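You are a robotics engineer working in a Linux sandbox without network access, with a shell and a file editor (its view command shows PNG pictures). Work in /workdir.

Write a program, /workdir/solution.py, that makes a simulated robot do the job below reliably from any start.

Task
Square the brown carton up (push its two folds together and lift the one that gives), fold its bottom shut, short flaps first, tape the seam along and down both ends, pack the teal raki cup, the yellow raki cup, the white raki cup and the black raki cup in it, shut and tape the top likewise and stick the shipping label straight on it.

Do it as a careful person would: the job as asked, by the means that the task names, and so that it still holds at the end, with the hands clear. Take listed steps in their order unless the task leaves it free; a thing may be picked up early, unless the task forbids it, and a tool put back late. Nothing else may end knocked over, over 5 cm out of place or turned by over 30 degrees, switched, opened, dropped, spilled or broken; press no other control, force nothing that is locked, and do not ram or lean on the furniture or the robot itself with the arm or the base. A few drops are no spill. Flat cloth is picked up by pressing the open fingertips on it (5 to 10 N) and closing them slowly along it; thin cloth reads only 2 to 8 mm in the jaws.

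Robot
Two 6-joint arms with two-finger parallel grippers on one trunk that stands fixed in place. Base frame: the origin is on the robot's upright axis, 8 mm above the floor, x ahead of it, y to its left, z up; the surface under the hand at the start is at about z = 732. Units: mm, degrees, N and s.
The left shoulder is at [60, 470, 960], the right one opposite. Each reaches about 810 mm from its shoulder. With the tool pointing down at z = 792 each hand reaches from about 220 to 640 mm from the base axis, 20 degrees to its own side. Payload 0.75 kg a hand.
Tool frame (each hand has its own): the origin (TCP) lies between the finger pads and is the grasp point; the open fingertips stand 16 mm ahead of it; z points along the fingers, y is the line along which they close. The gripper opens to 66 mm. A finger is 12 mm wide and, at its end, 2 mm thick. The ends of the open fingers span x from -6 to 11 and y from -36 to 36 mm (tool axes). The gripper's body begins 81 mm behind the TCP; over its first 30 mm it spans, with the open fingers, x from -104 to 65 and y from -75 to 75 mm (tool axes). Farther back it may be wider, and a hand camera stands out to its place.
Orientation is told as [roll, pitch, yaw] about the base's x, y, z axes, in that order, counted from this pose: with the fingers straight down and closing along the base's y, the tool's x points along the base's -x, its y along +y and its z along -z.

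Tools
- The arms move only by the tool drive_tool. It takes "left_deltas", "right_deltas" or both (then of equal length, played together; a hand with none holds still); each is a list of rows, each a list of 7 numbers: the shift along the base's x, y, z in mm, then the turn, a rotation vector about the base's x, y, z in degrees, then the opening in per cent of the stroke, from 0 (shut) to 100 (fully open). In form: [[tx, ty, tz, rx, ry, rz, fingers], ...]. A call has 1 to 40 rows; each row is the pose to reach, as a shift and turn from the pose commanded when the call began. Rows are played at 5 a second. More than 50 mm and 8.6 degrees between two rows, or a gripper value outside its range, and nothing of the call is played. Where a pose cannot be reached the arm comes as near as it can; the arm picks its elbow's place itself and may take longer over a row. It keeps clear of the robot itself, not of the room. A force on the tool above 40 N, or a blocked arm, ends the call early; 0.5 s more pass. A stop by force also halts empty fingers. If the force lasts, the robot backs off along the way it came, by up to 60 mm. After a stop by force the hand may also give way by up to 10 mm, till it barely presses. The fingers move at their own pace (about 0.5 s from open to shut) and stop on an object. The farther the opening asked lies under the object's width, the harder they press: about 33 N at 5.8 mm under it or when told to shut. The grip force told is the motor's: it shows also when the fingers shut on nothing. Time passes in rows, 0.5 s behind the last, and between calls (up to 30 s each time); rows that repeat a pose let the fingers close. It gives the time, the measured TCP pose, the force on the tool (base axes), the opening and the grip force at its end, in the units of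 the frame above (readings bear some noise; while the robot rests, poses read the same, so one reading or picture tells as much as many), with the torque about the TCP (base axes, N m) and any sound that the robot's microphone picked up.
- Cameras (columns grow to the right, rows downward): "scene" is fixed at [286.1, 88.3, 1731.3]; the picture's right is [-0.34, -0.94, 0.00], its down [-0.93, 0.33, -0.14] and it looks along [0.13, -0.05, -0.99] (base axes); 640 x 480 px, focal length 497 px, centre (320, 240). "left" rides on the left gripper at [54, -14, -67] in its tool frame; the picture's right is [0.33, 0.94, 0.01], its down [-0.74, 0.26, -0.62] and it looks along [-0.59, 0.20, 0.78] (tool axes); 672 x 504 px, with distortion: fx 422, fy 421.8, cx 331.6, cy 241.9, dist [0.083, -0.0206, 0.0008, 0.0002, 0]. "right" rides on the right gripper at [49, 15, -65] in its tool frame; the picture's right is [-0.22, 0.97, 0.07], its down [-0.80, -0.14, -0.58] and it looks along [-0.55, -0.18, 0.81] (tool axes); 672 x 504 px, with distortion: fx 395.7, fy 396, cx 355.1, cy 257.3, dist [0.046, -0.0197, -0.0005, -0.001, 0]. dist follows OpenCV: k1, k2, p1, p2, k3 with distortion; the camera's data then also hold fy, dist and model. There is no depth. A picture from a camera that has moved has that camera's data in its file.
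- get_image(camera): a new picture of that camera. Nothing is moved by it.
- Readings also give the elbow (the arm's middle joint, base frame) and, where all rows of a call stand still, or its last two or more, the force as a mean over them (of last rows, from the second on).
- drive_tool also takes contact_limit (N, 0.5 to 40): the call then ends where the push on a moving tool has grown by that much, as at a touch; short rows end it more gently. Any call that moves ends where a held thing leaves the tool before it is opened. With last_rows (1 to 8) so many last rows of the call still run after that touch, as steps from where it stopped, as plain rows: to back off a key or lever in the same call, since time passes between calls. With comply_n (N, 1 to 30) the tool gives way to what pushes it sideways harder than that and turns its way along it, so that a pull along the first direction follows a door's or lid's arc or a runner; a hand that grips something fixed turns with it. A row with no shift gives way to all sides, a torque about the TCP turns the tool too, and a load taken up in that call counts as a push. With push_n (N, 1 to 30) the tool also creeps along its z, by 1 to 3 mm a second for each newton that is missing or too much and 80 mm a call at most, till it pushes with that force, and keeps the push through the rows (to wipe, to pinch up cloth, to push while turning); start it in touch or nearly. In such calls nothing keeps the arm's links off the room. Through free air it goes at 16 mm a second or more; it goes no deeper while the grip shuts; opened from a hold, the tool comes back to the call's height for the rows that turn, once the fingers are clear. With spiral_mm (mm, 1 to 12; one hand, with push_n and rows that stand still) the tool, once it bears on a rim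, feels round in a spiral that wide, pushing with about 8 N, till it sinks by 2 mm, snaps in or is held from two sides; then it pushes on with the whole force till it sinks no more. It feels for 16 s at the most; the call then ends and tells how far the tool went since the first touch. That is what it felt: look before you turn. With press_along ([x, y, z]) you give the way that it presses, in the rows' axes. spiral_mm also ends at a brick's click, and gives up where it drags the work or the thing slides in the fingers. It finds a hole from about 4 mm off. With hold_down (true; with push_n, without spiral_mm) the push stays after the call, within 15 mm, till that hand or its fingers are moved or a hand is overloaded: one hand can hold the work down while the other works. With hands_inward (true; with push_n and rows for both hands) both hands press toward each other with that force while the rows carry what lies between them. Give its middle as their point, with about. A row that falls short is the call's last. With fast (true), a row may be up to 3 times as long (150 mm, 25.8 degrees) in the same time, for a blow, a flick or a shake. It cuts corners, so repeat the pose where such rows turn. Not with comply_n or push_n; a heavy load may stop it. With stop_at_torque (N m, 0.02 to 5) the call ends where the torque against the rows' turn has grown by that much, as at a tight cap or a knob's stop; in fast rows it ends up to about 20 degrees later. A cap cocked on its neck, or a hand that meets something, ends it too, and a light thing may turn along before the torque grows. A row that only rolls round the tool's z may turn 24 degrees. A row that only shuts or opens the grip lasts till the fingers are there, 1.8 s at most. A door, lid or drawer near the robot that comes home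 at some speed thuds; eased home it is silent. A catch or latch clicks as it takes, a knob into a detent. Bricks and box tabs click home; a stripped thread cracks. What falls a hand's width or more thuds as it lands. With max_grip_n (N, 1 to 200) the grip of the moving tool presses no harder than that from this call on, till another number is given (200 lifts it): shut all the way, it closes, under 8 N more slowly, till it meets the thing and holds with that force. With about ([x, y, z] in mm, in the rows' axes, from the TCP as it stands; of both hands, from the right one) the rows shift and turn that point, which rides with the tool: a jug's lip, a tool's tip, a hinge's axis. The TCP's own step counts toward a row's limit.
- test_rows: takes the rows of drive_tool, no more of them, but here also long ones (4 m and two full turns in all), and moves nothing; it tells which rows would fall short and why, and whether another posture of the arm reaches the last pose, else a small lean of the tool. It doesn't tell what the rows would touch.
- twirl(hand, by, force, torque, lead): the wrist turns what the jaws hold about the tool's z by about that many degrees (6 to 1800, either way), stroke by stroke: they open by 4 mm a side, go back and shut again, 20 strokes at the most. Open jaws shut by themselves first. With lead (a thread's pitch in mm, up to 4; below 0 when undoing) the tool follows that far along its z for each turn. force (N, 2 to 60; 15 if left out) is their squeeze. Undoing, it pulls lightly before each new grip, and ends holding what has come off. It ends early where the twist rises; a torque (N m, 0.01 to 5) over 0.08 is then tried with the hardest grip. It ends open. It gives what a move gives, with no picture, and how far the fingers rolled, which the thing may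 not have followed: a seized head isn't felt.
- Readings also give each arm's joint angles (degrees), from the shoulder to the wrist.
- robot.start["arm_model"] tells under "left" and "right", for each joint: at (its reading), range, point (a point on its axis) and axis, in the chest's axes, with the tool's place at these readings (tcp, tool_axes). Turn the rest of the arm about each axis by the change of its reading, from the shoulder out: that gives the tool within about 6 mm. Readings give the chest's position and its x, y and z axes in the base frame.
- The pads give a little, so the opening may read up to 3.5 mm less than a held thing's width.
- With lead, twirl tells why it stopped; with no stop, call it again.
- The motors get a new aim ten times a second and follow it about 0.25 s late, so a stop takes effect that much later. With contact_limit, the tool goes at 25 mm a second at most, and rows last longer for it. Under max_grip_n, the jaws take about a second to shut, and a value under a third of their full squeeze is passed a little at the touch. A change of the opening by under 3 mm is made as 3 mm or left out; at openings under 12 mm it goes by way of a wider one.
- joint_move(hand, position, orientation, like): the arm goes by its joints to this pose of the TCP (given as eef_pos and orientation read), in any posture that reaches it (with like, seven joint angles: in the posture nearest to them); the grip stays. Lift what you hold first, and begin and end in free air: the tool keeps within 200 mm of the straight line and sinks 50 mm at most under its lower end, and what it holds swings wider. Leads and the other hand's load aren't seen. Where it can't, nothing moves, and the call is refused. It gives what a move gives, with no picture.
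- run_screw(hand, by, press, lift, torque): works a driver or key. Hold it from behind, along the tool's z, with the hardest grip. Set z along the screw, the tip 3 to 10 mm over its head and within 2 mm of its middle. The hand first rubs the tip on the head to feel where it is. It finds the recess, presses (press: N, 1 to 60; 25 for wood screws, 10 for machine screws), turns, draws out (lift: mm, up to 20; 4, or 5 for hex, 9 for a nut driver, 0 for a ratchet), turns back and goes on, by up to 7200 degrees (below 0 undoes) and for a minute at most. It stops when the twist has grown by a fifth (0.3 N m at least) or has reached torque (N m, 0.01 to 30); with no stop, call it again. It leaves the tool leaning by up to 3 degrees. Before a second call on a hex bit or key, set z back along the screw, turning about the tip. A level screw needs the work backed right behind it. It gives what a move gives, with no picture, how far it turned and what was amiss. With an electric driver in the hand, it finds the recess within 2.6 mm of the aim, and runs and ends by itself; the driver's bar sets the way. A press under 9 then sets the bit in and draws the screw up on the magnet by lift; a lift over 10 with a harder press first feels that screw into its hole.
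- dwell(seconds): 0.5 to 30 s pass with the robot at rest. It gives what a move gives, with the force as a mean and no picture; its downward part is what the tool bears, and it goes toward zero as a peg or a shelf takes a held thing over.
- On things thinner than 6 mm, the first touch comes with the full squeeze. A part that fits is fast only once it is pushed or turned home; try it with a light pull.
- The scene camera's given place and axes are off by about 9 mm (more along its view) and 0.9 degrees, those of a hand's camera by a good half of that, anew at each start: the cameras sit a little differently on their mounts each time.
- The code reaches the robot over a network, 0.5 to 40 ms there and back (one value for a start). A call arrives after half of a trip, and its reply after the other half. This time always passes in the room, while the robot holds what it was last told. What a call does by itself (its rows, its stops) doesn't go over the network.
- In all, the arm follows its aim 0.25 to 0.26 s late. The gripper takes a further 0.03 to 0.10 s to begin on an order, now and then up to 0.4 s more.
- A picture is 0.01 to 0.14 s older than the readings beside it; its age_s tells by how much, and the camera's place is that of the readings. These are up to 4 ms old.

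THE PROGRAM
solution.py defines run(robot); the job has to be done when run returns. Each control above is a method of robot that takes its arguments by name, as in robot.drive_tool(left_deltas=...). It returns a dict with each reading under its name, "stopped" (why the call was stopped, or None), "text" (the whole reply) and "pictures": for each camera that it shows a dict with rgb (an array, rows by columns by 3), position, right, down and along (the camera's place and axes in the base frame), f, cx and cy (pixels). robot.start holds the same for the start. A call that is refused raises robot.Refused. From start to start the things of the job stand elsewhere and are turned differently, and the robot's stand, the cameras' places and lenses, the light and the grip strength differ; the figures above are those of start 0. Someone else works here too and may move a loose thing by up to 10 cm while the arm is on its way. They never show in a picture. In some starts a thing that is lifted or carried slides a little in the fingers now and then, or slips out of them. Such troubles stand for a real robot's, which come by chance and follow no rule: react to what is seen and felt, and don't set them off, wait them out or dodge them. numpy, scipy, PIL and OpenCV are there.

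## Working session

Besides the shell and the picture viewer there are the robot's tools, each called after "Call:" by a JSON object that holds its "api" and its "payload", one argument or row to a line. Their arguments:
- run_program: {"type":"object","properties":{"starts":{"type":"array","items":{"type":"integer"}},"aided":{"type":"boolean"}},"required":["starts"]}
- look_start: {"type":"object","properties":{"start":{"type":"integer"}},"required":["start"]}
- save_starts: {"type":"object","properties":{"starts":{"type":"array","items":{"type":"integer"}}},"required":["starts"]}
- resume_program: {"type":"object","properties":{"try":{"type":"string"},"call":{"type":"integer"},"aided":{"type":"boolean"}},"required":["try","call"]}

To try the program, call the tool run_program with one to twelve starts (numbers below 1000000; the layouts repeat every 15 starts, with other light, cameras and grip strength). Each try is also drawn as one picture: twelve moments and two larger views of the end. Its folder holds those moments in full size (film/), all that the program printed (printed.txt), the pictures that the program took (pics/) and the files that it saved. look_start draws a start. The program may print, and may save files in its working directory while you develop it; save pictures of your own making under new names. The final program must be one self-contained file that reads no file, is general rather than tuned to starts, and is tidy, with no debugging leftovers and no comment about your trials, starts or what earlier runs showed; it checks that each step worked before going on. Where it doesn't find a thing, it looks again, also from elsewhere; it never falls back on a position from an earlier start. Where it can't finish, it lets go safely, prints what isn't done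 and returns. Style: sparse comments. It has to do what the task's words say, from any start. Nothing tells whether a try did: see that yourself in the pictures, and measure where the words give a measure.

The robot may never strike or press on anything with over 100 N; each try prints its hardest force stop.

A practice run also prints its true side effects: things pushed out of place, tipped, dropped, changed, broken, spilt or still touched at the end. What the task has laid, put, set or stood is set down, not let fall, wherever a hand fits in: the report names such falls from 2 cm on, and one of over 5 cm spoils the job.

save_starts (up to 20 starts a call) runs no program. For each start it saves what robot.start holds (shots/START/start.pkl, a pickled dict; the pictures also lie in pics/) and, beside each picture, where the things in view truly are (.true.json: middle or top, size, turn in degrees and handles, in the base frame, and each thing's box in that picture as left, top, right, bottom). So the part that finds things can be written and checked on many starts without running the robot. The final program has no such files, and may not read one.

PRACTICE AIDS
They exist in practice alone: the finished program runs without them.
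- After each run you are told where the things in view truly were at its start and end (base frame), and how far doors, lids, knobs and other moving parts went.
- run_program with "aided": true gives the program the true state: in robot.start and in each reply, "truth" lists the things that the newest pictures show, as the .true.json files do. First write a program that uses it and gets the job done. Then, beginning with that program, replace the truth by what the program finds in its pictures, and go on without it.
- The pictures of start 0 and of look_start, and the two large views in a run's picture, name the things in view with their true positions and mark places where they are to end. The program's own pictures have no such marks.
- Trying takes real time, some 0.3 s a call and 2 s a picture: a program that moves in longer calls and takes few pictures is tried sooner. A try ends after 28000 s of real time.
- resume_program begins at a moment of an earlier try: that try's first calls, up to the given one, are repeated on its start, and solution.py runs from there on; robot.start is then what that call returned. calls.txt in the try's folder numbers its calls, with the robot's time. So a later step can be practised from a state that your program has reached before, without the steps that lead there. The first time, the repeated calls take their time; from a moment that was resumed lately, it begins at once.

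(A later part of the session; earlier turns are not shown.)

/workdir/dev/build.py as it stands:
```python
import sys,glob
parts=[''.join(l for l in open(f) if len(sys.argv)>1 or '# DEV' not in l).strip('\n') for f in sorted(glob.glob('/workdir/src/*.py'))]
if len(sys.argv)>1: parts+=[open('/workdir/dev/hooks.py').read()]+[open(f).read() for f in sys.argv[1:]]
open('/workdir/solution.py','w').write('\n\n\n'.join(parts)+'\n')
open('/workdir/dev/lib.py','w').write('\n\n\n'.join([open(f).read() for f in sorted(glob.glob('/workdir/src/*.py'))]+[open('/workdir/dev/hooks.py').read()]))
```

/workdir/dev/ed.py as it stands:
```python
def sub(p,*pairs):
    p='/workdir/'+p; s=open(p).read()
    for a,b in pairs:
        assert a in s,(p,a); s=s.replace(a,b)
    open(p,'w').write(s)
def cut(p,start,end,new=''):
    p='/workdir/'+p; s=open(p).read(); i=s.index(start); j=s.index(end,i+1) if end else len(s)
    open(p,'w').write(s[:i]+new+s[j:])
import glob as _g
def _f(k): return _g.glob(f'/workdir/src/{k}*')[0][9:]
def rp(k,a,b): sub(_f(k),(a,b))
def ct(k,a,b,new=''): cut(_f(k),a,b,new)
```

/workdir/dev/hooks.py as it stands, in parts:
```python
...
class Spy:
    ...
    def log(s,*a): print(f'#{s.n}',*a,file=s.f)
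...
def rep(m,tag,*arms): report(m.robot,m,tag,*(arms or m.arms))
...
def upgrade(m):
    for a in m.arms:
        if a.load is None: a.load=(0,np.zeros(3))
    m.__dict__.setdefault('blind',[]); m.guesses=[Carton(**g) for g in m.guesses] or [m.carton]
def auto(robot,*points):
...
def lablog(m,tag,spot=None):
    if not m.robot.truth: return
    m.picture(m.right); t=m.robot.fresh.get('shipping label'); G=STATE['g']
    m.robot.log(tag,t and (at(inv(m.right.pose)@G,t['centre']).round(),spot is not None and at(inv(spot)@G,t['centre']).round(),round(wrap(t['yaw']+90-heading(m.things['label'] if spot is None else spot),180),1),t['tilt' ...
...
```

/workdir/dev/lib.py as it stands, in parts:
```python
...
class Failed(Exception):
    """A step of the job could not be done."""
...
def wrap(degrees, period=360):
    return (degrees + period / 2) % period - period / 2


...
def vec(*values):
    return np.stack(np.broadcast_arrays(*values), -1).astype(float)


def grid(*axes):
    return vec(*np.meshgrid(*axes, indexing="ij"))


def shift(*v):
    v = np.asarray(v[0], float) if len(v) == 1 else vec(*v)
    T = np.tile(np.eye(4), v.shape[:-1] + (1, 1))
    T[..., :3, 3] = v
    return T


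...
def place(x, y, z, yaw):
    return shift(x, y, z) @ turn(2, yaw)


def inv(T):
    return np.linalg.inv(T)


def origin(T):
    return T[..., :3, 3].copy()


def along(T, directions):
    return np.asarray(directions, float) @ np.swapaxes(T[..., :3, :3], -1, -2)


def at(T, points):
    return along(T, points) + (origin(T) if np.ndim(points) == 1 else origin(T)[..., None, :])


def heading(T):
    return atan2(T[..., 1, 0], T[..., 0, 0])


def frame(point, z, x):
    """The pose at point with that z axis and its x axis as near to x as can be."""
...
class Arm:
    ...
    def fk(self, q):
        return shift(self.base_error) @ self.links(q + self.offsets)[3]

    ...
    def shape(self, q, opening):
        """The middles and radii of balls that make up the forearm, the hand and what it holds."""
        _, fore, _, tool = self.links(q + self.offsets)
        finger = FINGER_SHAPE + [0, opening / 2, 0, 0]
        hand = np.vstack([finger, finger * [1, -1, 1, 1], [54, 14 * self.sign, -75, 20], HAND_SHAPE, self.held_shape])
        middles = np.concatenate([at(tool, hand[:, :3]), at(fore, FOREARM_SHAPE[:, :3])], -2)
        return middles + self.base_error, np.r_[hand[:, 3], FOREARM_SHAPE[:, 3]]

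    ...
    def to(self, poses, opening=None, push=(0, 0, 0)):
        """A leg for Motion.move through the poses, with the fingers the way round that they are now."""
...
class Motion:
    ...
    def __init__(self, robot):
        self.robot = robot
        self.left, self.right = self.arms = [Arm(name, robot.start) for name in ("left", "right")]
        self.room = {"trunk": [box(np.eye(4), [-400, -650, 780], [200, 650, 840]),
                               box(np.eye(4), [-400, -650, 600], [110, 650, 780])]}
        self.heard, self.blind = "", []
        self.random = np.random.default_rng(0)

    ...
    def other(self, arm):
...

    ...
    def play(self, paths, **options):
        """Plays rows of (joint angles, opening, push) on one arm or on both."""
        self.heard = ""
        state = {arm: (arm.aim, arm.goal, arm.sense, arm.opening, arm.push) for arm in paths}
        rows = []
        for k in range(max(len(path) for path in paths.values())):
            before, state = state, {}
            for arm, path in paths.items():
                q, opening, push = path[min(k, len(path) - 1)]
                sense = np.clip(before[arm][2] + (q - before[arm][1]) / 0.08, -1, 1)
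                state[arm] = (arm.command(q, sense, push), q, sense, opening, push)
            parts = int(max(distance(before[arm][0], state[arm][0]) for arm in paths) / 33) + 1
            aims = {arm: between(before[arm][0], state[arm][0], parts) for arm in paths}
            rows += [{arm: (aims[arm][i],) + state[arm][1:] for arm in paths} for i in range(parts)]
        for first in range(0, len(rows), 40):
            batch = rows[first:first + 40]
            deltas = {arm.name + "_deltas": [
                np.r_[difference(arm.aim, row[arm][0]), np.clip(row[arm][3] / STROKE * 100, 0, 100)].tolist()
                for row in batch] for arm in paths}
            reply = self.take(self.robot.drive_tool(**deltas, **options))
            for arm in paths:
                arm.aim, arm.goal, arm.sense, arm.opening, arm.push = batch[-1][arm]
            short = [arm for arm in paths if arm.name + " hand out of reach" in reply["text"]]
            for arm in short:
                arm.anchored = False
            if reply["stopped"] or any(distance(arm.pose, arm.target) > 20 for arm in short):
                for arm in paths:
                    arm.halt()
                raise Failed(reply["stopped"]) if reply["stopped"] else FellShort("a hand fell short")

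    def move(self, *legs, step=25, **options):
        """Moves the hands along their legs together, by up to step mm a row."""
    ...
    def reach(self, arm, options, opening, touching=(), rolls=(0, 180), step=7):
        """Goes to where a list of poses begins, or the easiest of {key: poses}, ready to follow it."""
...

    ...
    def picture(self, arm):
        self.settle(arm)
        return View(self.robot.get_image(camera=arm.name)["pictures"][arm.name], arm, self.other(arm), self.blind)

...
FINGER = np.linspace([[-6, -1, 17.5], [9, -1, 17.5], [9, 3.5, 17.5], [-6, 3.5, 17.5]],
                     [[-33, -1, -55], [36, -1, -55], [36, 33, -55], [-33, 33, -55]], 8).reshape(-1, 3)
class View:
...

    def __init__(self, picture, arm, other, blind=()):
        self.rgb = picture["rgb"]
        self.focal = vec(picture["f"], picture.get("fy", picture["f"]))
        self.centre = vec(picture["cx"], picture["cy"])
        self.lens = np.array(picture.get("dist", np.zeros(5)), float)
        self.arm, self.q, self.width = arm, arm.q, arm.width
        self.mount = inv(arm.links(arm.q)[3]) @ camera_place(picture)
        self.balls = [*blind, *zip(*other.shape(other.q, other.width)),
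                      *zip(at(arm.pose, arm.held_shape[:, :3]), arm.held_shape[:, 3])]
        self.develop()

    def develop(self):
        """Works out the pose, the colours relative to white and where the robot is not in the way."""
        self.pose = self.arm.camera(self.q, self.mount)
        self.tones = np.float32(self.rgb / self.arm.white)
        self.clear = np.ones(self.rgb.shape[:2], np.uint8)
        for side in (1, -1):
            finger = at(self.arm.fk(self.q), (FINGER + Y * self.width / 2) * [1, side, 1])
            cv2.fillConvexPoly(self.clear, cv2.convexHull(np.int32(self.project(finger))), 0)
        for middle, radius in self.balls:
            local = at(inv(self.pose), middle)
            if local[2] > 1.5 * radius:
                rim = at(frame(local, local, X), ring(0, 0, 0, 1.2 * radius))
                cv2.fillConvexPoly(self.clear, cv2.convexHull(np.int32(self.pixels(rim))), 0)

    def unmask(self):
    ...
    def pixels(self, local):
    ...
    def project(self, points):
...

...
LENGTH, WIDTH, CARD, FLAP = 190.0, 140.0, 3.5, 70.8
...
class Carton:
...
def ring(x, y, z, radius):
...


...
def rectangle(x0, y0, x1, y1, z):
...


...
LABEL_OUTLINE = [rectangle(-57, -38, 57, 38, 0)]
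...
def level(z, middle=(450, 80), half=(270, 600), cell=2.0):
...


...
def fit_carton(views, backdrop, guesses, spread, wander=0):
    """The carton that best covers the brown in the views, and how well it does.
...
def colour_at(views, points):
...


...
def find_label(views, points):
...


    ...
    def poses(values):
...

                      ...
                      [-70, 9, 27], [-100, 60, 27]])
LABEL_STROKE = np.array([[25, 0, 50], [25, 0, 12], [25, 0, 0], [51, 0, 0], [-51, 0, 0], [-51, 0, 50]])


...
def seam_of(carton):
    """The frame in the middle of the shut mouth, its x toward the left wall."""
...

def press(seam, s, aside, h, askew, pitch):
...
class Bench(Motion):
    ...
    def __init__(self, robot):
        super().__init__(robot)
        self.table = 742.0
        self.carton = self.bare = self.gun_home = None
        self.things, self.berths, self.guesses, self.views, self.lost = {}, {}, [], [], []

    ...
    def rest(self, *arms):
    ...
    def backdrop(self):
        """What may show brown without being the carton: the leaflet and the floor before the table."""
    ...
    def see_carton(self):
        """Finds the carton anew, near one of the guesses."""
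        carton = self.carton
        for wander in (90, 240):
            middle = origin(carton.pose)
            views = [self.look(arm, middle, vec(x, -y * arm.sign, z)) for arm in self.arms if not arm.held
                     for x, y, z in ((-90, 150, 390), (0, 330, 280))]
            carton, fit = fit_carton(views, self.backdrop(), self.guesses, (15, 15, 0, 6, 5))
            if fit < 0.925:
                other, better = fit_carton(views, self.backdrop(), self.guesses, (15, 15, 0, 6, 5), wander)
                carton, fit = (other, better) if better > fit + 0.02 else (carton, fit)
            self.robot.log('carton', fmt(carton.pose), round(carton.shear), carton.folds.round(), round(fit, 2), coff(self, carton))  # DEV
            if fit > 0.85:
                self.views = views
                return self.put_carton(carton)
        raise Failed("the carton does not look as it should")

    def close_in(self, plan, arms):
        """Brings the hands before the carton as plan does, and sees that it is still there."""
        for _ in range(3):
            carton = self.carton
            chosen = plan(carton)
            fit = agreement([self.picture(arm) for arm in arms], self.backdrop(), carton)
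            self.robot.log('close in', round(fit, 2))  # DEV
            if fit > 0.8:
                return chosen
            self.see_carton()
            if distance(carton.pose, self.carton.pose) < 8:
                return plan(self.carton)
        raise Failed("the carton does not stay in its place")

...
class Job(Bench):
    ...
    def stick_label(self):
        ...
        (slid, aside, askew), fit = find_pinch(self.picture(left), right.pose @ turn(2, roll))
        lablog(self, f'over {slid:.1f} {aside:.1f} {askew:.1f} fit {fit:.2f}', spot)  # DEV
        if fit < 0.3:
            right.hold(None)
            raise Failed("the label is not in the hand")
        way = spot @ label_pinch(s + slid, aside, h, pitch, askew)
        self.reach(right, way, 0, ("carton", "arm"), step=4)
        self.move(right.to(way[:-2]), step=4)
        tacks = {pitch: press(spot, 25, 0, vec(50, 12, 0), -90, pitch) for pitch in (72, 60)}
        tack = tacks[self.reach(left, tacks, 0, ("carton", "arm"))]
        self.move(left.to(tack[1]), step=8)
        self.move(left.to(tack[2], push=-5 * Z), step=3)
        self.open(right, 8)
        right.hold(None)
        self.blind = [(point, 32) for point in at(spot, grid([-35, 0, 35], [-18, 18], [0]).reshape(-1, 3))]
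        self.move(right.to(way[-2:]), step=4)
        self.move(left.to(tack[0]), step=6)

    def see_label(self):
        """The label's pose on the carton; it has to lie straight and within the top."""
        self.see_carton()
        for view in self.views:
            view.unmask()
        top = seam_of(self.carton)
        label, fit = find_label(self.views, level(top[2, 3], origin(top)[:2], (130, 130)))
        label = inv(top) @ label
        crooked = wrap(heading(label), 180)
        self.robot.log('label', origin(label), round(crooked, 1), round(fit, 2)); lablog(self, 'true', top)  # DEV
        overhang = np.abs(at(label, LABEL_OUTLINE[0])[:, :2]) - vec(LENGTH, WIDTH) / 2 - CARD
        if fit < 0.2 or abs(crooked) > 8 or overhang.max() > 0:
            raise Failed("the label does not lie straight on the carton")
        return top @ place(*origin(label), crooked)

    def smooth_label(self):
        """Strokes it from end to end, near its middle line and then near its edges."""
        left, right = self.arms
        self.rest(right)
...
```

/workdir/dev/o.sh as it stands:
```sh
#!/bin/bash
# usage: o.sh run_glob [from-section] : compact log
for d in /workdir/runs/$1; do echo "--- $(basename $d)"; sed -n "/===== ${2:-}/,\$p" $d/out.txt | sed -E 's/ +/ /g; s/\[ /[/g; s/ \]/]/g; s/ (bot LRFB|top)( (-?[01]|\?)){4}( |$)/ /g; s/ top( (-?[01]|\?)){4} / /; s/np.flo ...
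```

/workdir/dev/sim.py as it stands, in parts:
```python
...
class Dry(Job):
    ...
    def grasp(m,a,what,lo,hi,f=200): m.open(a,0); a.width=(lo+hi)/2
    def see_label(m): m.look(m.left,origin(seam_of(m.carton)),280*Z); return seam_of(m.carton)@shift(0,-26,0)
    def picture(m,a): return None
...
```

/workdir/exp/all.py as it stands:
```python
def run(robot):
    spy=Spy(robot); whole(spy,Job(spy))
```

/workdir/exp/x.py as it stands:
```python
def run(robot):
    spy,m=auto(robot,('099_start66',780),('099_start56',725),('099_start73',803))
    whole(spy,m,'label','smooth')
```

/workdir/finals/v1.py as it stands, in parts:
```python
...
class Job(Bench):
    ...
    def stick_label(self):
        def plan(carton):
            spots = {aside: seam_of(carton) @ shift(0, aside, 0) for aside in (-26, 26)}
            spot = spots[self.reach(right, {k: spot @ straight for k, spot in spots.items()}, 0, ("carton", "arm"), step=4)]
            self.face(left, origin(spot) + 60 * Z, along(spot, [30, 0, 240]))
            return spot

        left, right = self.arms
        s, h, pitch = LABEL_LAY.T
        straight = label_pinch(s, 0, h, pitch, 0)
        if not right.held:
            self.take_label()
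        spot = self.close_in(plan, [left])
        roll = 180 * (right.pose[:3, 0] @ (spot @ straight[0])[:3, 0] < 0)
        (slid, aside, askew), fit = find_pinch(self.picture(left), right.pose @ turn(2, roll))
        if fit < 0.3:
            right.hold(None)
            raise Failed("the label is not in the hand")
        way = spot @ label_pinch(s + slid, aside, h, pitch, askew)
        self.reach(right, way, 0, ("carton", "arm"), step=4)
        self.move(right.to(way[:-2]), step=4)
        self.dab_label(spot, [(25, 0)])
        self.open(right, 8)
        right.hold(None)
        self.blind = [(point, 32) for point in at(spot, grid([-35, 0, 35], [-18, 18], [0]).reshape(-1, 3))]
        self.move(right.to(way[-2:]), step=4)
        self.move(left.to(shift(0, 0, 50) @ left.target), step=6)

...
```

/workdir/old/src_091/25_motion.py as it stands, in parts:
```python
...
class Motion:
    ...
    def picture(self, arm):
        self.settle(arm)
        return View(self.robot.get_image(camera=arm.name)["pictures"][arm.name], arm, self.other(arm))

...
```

View /workdir/view/a.png

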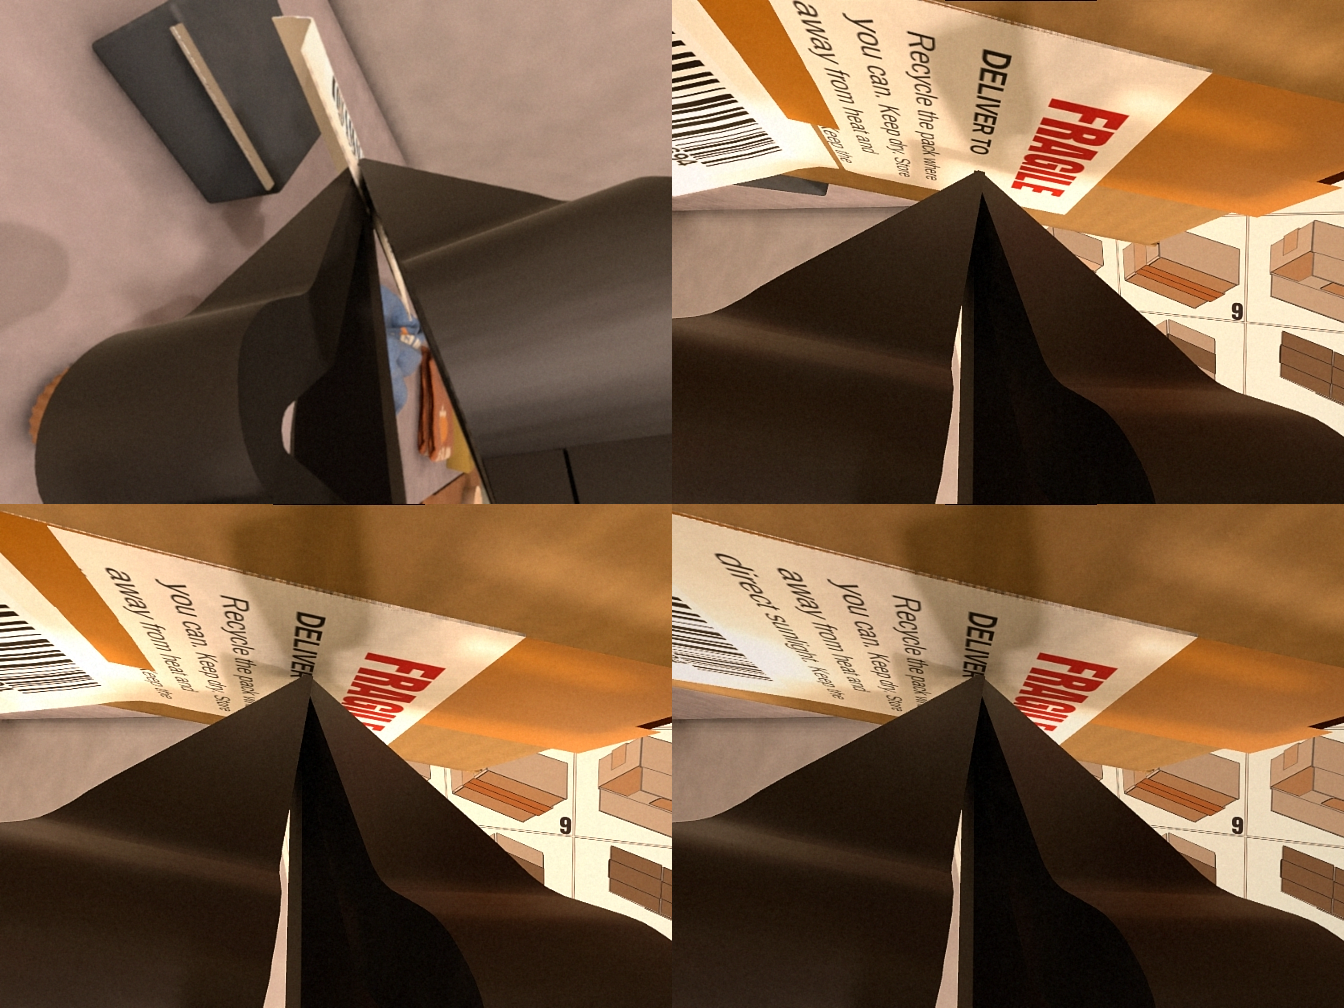

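```bash
cd /workdir; sed -n '/^def brown/,/^def bare_table/p' src/50_things.py | head -120; grep -n "LABEL\|def find_label" -A0 src/50_things.py; sed -n '/^def find_label/,/^def find_grip/p' src/50_things.py | head -60
```

```text
def brownness(view, backdrop):
    """1 where the picture shows card, -1 where it does not, 0 where that cannot be told."""
    r, g, b = np.moveaxis(cv2.blur(view.tones, (3, 3)), 2, 0)
    weight = np.clip((r - 1.27 * b) / 0.08, -1, 1)
    pixels = grid(np.arange(2, len(r), 4), np.arange(2, len(r.T), 4))[..., ::-1]
    far = at(view.pose, 3000 * view.bearings(pixels)).reshape(pixels.shape[:2] + (3,))
    doubtful = cv2.resize(np.uint8(hidden(backdrop, far, origin(view.pose))), r.shape[::-1]) > 0
    doubtful |= (r > 1.6 * g + 0.1) | (g > 2.1 * b + 0.15)
    return np.where(doubtful, np.minimum(weight, 0), weight) * view.clear


def agreement(views, backdrop, carton):
    """How well the carton covers the brown in the views (up to 1)."""
    weights = [brownness(view, backdrop) for view in views]
    brown, known = [np.maximum(w, 0) for w in weights], [np.abs(w) for w in weights]
    panels, around = [corners([(pose[None], half + more) for pose, half in carton.panels()]) for more in (0, 12)]
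    inside = cover(views, brown, panels)[0]
    return inside / (cover(views, brown, around)[0] + cover(views, known, panels)[0] - inside + 500)


def fit_carton(views, backdrop, guesses, spread, wander=0):
    """The carton that best covers the brown in the views, and how well it does.

    The spread is that of x, y, z, heading and shear. With wander it is also sought that far off.
    """
    weights = [brownness(view, backdrop) for view in views]
    small = [cv2.resize(weight, None, fx=0.25, fy=0.25, interpolation=cv2.INTER_AREA) for weight in weights]

    def varied(carton, values):
        pose = shift(origin(carton.pose) + values[..., :3]) @ turn(2, values[..., 3]) @ shift(-origin(carton.pose))
        loose = carton.shear > FLAT and not carton.sealed
        return carton.but(pose=pose @ carton.pose, shear=carton.shear + loose * values[..., 4])

    def covered(carton, values, maps):
        return cover(views, maps, corners(varied(carton, values).panels()))

    def improved(carton, maps, share, rounds):
        def score(values):
            return covered(carton, values, maps) - 40 * ((values / np.maximum(spread, 1)) ** 2).sum(1)
        return varied(carton, climb(score, np.zeros(5), share * vec(*spread), rounds))

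    if wander:
        steps = np.arange(-wander, wander + 1, 30)
        tries = grid(steps, steps, [0], np.arange(-90, 90, 22.5), [0]).reshape(-1, 5)
        guesses = [varied(guess, tries[covered(guess, tries, small).argmax()]) for guess in guesses]
    guesses = [improved(improved(guess, small, 1, 12), small, 0.6, 12) for guess in guesses]
    still = np.zeros((1, 5))
    carton = improved(max(guesses, key=lambda guess: covered(guess, still, small)), weights, 0.25, 16)
    return carton, agreement(views, backdrop, carton)


def find_flat_carton(views, backdrop, z, z_spread):
    guess = Carton.lying(place(430, 210, z, -90), FLAT)
    carton, fit = fit_carton(views, backdrop, [guess], (12, 12, z_spread, 8, 0), 240)
    middle = carton.pose @ turn(0, -90)
    bases = middle @ turn(2, vec(0, 180)) @ turn(0, 90) @ inv(Carton.lying(np.eye(4), FLAT).pose)
    return bases[contrast(views, SLOTS, bases).argmax()], fit


def sharpened(views, outline, pose, spread=(1.5, 1.5, 0, 1.5)):
    values = climb(lambda v: contrast(views, outline, pose @ place(*v.T)), np.zeros(4), vec(*spread), 10)
    return pose @ place(*values)


def colour_at(views, points):
    seen = np.vstack([view.sample(points[None], view.tones)[view.sample(points[None], view.clear) > 0]
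                      for view in views])
    return np.median(seen, 0) + 0.01 if len(seen) else np.full(3, np.nan)


def taped(views, carton):
    """Whether tape, redder or shinier than card, shows all along the top seam and down both ends."""
    seam = seam_of(carton)
    faces = [(seam @ shift((LENGTH / 2 + CARD) * end, 0, 0) @ turn(1, 90 * end), end * vec(10, 20, 30)) for end in (-1, 1)]
    for face, places in faces + [(seam, range(-85, 86, 17))]:
        view = max(views, key=lambda view: unit(origin(view.pose) - origin(face)) @ face[:3, 2])
        for s in places:
            r, g, _ = np.divide(*[colour_at([view], at(face, grid(s + np.r_[-3:4], y, [0]).reshape(-1, 3)))
                                  for y in (np.r_[-14:15], np.r_[-50:-34, 34:50])])
            STATE.setdefault('red', []).append(round(100 * r ** 1.5 / g) if r > 0 else 0)  # DEV
            if r ** 1.5 < 1.05 * g:
                return False
    return True


def find_gun(views, points):
    pose, fit = best_place(views, GUN_OUTLINE, points + (GUN_LIES + 22) * Z, np.arange(-180, 180, 2.0))
    return sharpened(views, GUN_OUTLINE, pose @ shift(0, 0, -22), (1.5, 1.5, 0, 0.7)), fit


def gun_grip(x, z, pitch):
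    """A hand on the gun's handle, in the gun's frame."""
    return shift(x, 0, z) @ turn(1, 90 + pitch) @ turn(2, 180)


def find_grip(own, others, hand):
    """How the gun has slid and swung in the hand, from that hand's view and others of its plate."""
    def score(values):
        poses = hand @ inv(shift(0, values[:, 3], 0) @ gun_grip(*values.T[:3]))
        return contrast([own], GUN_IN_HAND, poses) + 2 * contrast(others, GUN_PLATE, poses, 2)

    for view in (own, *others):
        view.unmask()
    tries = grid(np.arange(20, 61, 1.5), np.arange(-9, 10, 1.5), np.arange(22, 66, 1.0), [-3, 0]).reshape(-1, 4)
    best = climb(score, tries[score(tries).argmax()], vec(1, 1, 1, 1))
    return shift(0, best[3], 0) @ gun_grip(*best[:3]), score(best[None])[0]


def find_label(views, points):
    pose, fit = best_place(views, LABEL_OUTLINE, points, np.arange(-90, 90, 3.0))
    return sharpened(views, LABEL_OUTLINE, pose), fit


def label_pinch(s, aside, h, pitch, askew):
    """A hand on the label's end, in the label's frame."""
    return pointing(vec(s, aside, h), 0, pitch, 90) @ shift(TIP) @ turn(1, askew) @ shift(-TIP)


def find_pinch(view, hand):
    """How far the label has slid along and aside and turned in the hand, and how well it shows."""
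21:LABEL_LIES = 75.0
22:LABEL_OUTLINE = [rectangle(-57, -38, 57, 38, 0)]
--
161:def find_label(views, points):
162:    pose, fit = best_place(views, LABEL_OUTLINE, points, np.arange(-90, 90, 3.0))
163:    return sharpened(views, LABEL_OUTLINE, pose), fit
--
179:        return contrast([view], LABEL_OUTLINE, poses(values), reach) - view.sample(margin, brown).mean(-1)
def find_label(views, points):
    pose, fit = best_place(views, LABEL_OUTLINE, points, np.arange(-90, 90, 3.0))
    return sharpened(views, LABEL_OUTLINE, pose), fit


def label_pinch(s, aside, h, pitch, askew):
    """A hand on the label's end, in the label's frame."""
    return pointing(vec(s, aside, h), 0, pitch, 90) @ shift(TIP) @ turn(1, askew) @ shift(-TIP)


def find_pinch(view, hand):
    """How far the label has slid along and aside and turned in the hand, and how well it shows."""
    def poses(values):
        s, aside, askew, droop = values.T
        return hand @ inv(label_pinch(s - 43, aside, 0, -droop, askew))

    def score(values, reach):
        margin = at(poses(values), rectangle(-53, -35, 53, 35, 0))
        return contrast([view], LABEL_OUTLINE, poses(values), reach) - view.sample(margin, brown).mean(-1)

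    view.unmask()
    brown = np.float32(view.tones[..., 0] > 1.3 * view.tones[..., 2])
    tries = grid(np.arange(-12, 7, 3), np.arange(-12, 13, 3), np.arange(-40, 41, 2), [16]).reshape(-1, 4)
    best = climb(lambda values: score(values, 1.2), tries[score(tries, 3).argmax()], vec(1.5, 1.5, 1.5, 3))
    return best[:3], score(best[None], 1.2)[0]


def cup_name(colour):
    r, g, b = colour
    if g > 1.35 * r + 0.03:
        return "teal"
    if r > 1.7 * b + 0.08:
        return "yellow"
    return "white" if g > 0.45 else "black"


def find_cup(views, points, name, taken):
    """The foot of the upright cup of that colour, outside the boxes that are taken, and how well it shows."""
    fit, _ = search(views, CUP_OUTLINE, points + (CUP_HEIGHT - 1) * Z, [0])
    fit[gap_to(taken, points + 25 * Z) < 10] = 0
    peaks = np.argwhere((fit == ndimage.maximum_filter(fit, 21)) & (fit > 0.15))
    for k in sorted(map(tuple, peaks), key=lambda k: -fit[k])[:6]:
        foot = sharpened(views, CUP_OUTLINE, shift(points[k]), (1, 1, 0, 0))
        if cup_name(colour_at(views, at(foot, ring(0, 0, CUP_HEIGHT, 19.8)))) == name:
            return foot, fit[k]
    return None, 0


def cup_likeness(views, poses, reach):
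    """How sharply the views show a cup's edges, and its brown sleeve between them, at each of the poses."""
    z, radius, end = np.repeat(CUP_RINGS, 24, 0).T
    out = vec(cos(15 * np.arange(len(z))), sin(15 * np.arange(len(z))), 0)
    points, tangents = at(poses, radius[:, None] * out + z[:, None] * Z), along(poses, np.cross(Z, out))
    sleeve = at(poses, 24 * out + (17 + 0.35 * z[:, None]) * Z)
    total, count = 0, 20
    for view in views:
        eye = unit(origin(view.pose) - points)
        side, face = (along(poses, out) * eye).sum(-1) > 0, end * (poses[:, None, :3, 2] * eye).sum(-1) > 0.5
        seen = (side | face) * view.sample(points, view.clear)
        shades = cv2.GaussianBlur(np.log(view.tones + 0.08), (0, 0), 0.7 * reach)
```

```bash
cd /workdir && python - <<'E'
import sys; sys.path.insert(0,'dev')
from ed import *
rp('80','''        tacks = {pitch: press(spot, 25, 0, vec(50, 12, 0), -90, pitch) for pitch in (72, 60)}
        tack = tacks[self.reach(left, tacks, 0, ("carton", "arm"))]
        self.move(left.to(tack[1]), step=8)
        self.move(left.to(tack[2], push=-5 * Z), step=3)
''','''        self.dab_label(spot, [(25, 0)])
''')
rp('80','''        self.blind = [(point, 32) for point in at(spot, grid([-35, 0, 35], [-18, 18], [0]).reshape(-1, 3))]
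        self.move(right.to(way[-2:]), step=4)
        self.move(left.to(tack[0]), step=6)
''','''        self.label = spot
        self.move(right.to(way[-2:]), step=4)
        self.move(left.to(shift(0, 0, 50) @ left.target), step=6)

    def dab_label(self, label, points):
        """Presses on the points in turn, and stays on the last; a stroke would drag the carton along."""
        s, aside, h = np.vstack([(*points[0], 50), *[(*point, h) for point in points for h in (12, 0, 12)]]).T
        ways = {pitch: press(label, s, aside, h, -90, pitch) for pitch in (72, 60)}
        way = ways[self.reach(self.left, ways, 0, ("carton", "arm"))]
        for k in range(2, len(way), 3):
            self.move(self.left.to(way[k - 2:k]), step=8)
            self.move(self.left.to(way[k], push=-7 * Z), step=3)
            rep(self, 'dab', self.left)  # DEV
''')
ct('80','    def see_label',None,'''    def see_label(self):
        """The label's pose on the carton; it has to lie straight and within the top."""
        self.see_carton()
        top = seam_of(self.carton)
        label = inv(top) @ self.label
        crooked = wrap(heading(label), 180)
        self.robot.log('label', origin(label), round(crooked, 1)); lablog(self, 'true', top)  # DEV
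        overhang = np.abs(at(label, LABEL_OUTLINE[0])[:, :2]) - vec(LENGTH, WIDTH) / 2 - CARD
        if abs(crooked) > 8 or overhang.max() > 0:
            raise Failed("the label does not lie straight on the carton")
        return top @ place(*origin(label), crooked)

    def smooth_label(self):
        self.rest(self.right)
        self.dab_label(self.see_label(), [(9, 0), (-9, 0), (-27, 0), (-45, 24), (-45, -24), (45, -24), (45, 24)])
        self.move(self.left.to(shift(0, 0, 50) @ self.left.target), step=6)
        self.see_label()
''')
rp('60','''LABEL_STROKE = np.array([[25, 0, 50], [25, 0, 12], [25, 0, 0], [51, 0, 0], [-51, 0, 0], [-51, 0, 50]])
''','')
rp('30','picture, arm, other, blind=()','picture, arm, other')
rp('30','''[*blind, *zip(*other.shape(other.q, other.width)),
                      *zip(at''','''[*zip(*other.shape(other.q, other.width)), *zip(at''')
rp('30','''            cv2.fillConvexPoly(self.clear, cv2.convexHull(np.int32(self.project(finger))), 0)
''','''            self.mask(finger)
''')
rp('30','''            finger = at(self.arm.fk(self.q), (FINGER + Y * self.width / 2) * [1, side, 1])
            self.mask(finger)
''','''            self.mask(at(self.arm.fk(self.q), (FINGER + Y * self.width / 2) * [1, side, 1]))
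''')
rp('30','''                rim = at(frame(local, local, X), ring(0, 0, 0, 1.2 * radius))
                cv2.fillConvexPoly(self.clear, cv2.convexHull(np.int32(self.pixels(rim))), 0)
''','''                self.mask(at(self.pose @ frame(local, local, X), ring(0, 0, 0, 1.2 * radius)))

    def mask(self, points):
        cv2.fillConvexPoly(self.clear, cv2.convexHull(np.int32(self.project(points))), 0)
''')
rp('25','''        self.heard, self.blind = "", []
''','''        self.heard = ""
''')
rp('25',', self.other(arm), self.blind)',', self.other(arm))')
rp('70','self.carton = self.bare = self.gun_home = None','self.carton = self.bare = self.gun_home = self.label = None')
rp('70','''            carton, fit = fit_carton(views, self.backdrop(), self.guesses, (15, 15, 0, 6, 5))
''','''            if self.label is not None and not self.spot_label(views, wander):
                continue
            carton, fit = fit_carton(views, self.backdrop(), self.guesses, (15, 15, 0, 6, 5))
''')
rp('70','''    def close_in(self''','''    def spot_label(self, views, wander):
        """Notes where the label is on the carton, and masks it in the views, as it would not pass for card."""
        label, fit = find_label(views, level(self.label[2, 3], origin(self.label)[:2], (wander + 100,) * 2))
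        r, _, b = colour_at(views, at(label, LABEL_MARGIN))
        found = fit > 0.3 and r < 1.27 * b
        self.robot.log('label fit', round(fit, 2), round(r / b, 2))  # DEV
        if found:
            self.label = label
            for view in views:
                view.mask(at(label, 1.1 * LABEL_OUTLINE[0]))
        return found

    def close_in(self''')
rp('50','''LABEL_OUTLINE = [rectangle(-57, -38, 57, 38, 0)]
''','''LABEL_OUTLINE = [rectangle(-57, -38, 57, 38, 0)]
LABEL_MARGIN = rectangle(-53, -35, 53, 35, 0)
''')
rp('50','at(poses(values), rectangle(-53, -35, 53, 35, 0))','at(poses(values), LABEL_MARGIN)')
sub('dev/hooks.py',("m.__dict__.setdefault('blind',[]); ",""))
E
grep -n "blind\|see_label\|label" dev/sim.py dev/dry.py dev/data.py | head -20; python dev/build.py exp/x.py
```

```text
dev/sim.py:23:    def see_label(m): m.look(m.left,origin(seam_of(m.carton)),280*Z); return seam_of(m.carton)@shift(0,-26,0)
dev/sim.py:52:    for n in('gun','label')+CUPS: m.put(n,true_pose(T,n))
dev/sim.py:54:    m.bare=ndimage.binary_closing(bare|(gap_to(m.obstacles(("table","leaflet","trunk","label")),MAP+(m.table+5)*Z)<25),iterations=4); return mgrep: dev/dry.py: No such file or directory
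```

Call:
{"api": "resume_program", "payload": {
  "try": "099_start66",
  "call": 780,
  "aided": true
}}

```text
start 66: the program ran to its end; ended at 1918 s after 76 calls; force stops 0; side effects: none; picture: runs/102_start66/film.png
truly, at the start (base frame, mm): brown carton middle [390.0, 214.0, 749.0], turned -59.0 degrees; teal raki cup middle [431.0, -74.0, 773.0], turned -154.0 degrees; brown carton inside top [356.0, 194.0, 821.0], turned -59.0 degrees; yellow raki cup middle [589.0, -26.0, 773.0], turned -177.0 degrees; white raki cup middle [358.0, -27.0, 773.0], turned 64.0 degrees; black raki cup middle [519.0, -14.0, 773.0], turned 145.0 degrees; shipping label middle [560.0, -167.0, 823.0], turned -120.0 degrees; brown carton left wall middle [377.0, 236.0, 756.0], turned to 2.0 degrees (shut 90.0, open 0.0); brown carton left top flap middle [443.0, 276.0, 756.0], turned to 0.0 degrees (shut 90.0, open 0.0); brown carton front top flap middle [459.0, 257.0, 749.0], turned to -0.0 degrees (shut 90.0, open 0.0); brown carton left bottom flap middle [311.0, 195.0, 756.0], turned to 0.0 degrees (shut 90.0, open 0.0); brown carton front bottom flap middle [320.0, 172.0, 749.0], turned to -0.0 degrees (shut 90.0, open 0.0); brown carton back wall middle [463.0, 95.0, 758.0], turned to 178.0 degrees (shut 90.0, open 0.0); blue t-shirt middle [509.0, -532.0, 774.0], its own corners (two of the hem, then the upper outer ends) [[454.0, -555.0, 753.0], [479.0, -509.0, 749.0], [518.0, -566.0, 749.0], [507.0, -386.0, 755.0]], the middle of its top edge [548.0, -494.0, 749.0], 20% lying open; brown carton back top flap middle [532.0, 137.0, 758.0], turned to 0.0 degrees (shut 90.0, open 0.0); brown carton back bottom flap middle [394.0, 53.0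, 758.0], turned to 0.0 degrees (shut 90.0, open 0.0)
truly, at the end (base frame, mm): brown carton middle [479.0, 30.0, 795.0], turned -132.0 degrees; shipping label middle [446.0, 60.0, 842.0], turned -41.0 degrees; brown carton left top flap middle [466.0, 123.0, 837.0], turned to 89.9 degrees (shut 90.0, open 0.0); brown carton right top flap middle [384.0, 32.0, 837.0], turned to 89.9 degrees (shut 90.0, open 0.0); label feeder middle [583.0, -180.0, 785.0], turned -120.0 degrees; brown carton back top flap middle [398.0, 101.0, 840.0], turned to 90.2 degrees (shut 90.0, open 0.0); brown carton left wall middle [489.0, 150.0, 795.0], turned to 89.6 degrees (shut 90.0, open 0.0); brown carton right wall middle [361.0, 5.0, 795.0], turned to 89.6 degrees (shut 90.0, open 0.0); brown carton front top flap middle [452.0, 54.0, 840.0], turned to 90.3 degrees (shut 90.0, open 0.0); red tape gun middle [500.0, 513.0, 776.0], turned -5.0 degrees; brown carton back wall middle [371.0, 125.0, 795.0], turned to 90.4 degrees (shut 90.0, open 0.0); blue t-shirt middle [509.0, -532.0, 774.0], its own corners (two of the hem, then the upper outer ends) [[454.0, -555.0, 753.0], [479.0, -509.0, 749.0], [518.0, -566.0, 749.0], [507.0, -386.0, 755.0]], the middle of its top edge [548.0, -494.0, 749.0], 20% lying open
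truly, parts that move: brown carton left wall turns from 90 (shut) to 0 (open) degrees: 2 at the start, 2 to 89.6 on the way, 89.6 at the end; brown carton left top flap turns from 90 (shut) to 0 (open) degrees: 0 at the start, 0 to 90 on the way, 89.9 at the end; brown carton front top flap turns from 90 (shut) to 0 (open) degrees: -0 at the start, -0 to 90.3 on the way, 90.3 at the end; brown carton left bottom flap turns from 90 (shut) to 0 (open) degrees: 0 at the start, 0 to 0 on the way, 0 at the end; brown carton front bottom flap turns from 90 (shut) to 0 (open) degrees: -0 at the start, -0 to -0 on the way, -0 at the end; brown carton back wall turns from 90 (shut) to 0 (open) degrees: 178 at the start, 90.4 to 178 on the way, 90.4 at the end; brown carton back top flap turns from 90 (shut) to 0 (open) degrees: 0 at the start, 0 to 90.3 on the way, 90.2 at the end; brown carton back bottom flap turns from 90 (shut) to 0 (open) degrees: 0 at the start, 0 to 0 on the way, 0 at the end
```

```bash
cd /workdir && dev/o.sh '102_*' label | cut -c1-220 | head -50
```

```text
--- 102_start66
#780 ===== label t 1747.9
#784 spot label 1 [556 -167 820][0 0 -30] 0.35 [-2.3 1 -0.2 0.2]
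#789 peeled (array([-11., -11., 57]), False, (-0.2), 35) 0.0
#795 close in 0.93
#799 over -1.4 2.6 14.3 fit 0.87 (array([-11., -12., 57]), array([-1., -14., 61]), (-14.5), 26) 0.0
#804 dab wall 90 90 90 top 90 90 90 90 [480 30 795][90 0 -132] L e[-2 2 0] F[-4 4 13] w0
#807 ===== smooth t 1832.2
#823 label fit 0.76 0.87
#823 carton [423 76 792][0 0 -132] 90 [90 90 90 90] 0.97 off[0.4 0.4 0.2 -0 -0 0.1] true 90 [90.2 90 90.3 90]
#823 label [0.4 -26.9 0] 0.1
#825 true (array([-109., -49., 286]), array([0., -27., -1]), (0.6), 0) 65.9
#828 dab wall 90 90 90 top 90 90 90 90 [480 29 795][90 0 -132] L e[-2 0 0] F[-4 4 12] w0
#830 dab wall 90 90 90 top 90 90 90 90 [480 29 795][90 0 -132] L e[0 2 0] F[-2 3 10] w0
#832 dab wall 90 90 90 top 90 90 90 90 [480 29 795][90 0 -132] L e[-1 3 0] F[-3 2 9] w0
#834 dab wall 90 90 90 top 90 90 90 90 [480 29 795][90 0 -132] L e[-1 1 1] F[-3 3 11] w0
#836 dab wall 90 90 90 top 90 90 90 90 [480 29 795][90 0 -132] L e[-2 3 0] F[-4 4 8] w0
#838 dab wall 90 90 90 top 90 90 90 90 [480 29 795][90 0 -132] L e[-1 2 0] F[-4 3 9] w0
#840 dab wall 90 90 90 top 90 90 90 90 [480 29 795][90 0 -132] L e[0 3 0] F[-4 3 12] w0
#854 label fit 0.76 0.87
#854 carton [423 76 792][0 0 -132] 90 [90 90 90 90] 0.97 off[0.3 -0 0.2 -0 0 -0.2] true 90 [90.2 89.9 90.3 89.9]
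#854 label [0.5 -26.9 0] 0.2
#856 true (array([-112., -50., 286]), array([1., -27., -1]), (0.7), 0) 65.9
#856 END t 1917.5 cpu 7
```

```bash
cd /workdir && python dev/build.py exp/all.py && cat dev/d.sh && cd dev && (python sim.py 'range(0,4)' > /tmp/s1.txt 2>&1 & python sim.py 'range(4,8)' > /tmp/s2.txt 2>&1; wait); ./d.sh | cut -c1-200 | head -30
```

```text
#!/bin/bash
# digest of dry runs
cat ${@:-/tmp/s1.txt /tmp/s2.txt} | python3 -c "
import sys,re
b=[];n=0
for l in sys.stdin:
    l=re.sub(r' +',' ',l.strip())
    if l.startswith('layout'):
        n+=1
        if b: print(' '.join(l.split()[1:3]),' ; '.join(b)[:420])
        b=[]
    else:
        l=re.sub(r'^\d+ ','',l).replace(\"'\",'').replace(', reach502, choose29, choose396','').replace('hand has no room to work','room'); l=re.sub(r'(?<=[a-z>_]{4})\d{2,}','',l).replace(', reach, choose, choose','')
        if l.startswith('FAILED'): l='FAILED'
        if l not in b: b.append(l)
print(n,'runs')"
5 5 tight left lay_down/close_in/plan 30 3gun11
6 6 tight left take_gun/approach/come 49 3j5@1
8 runs
```

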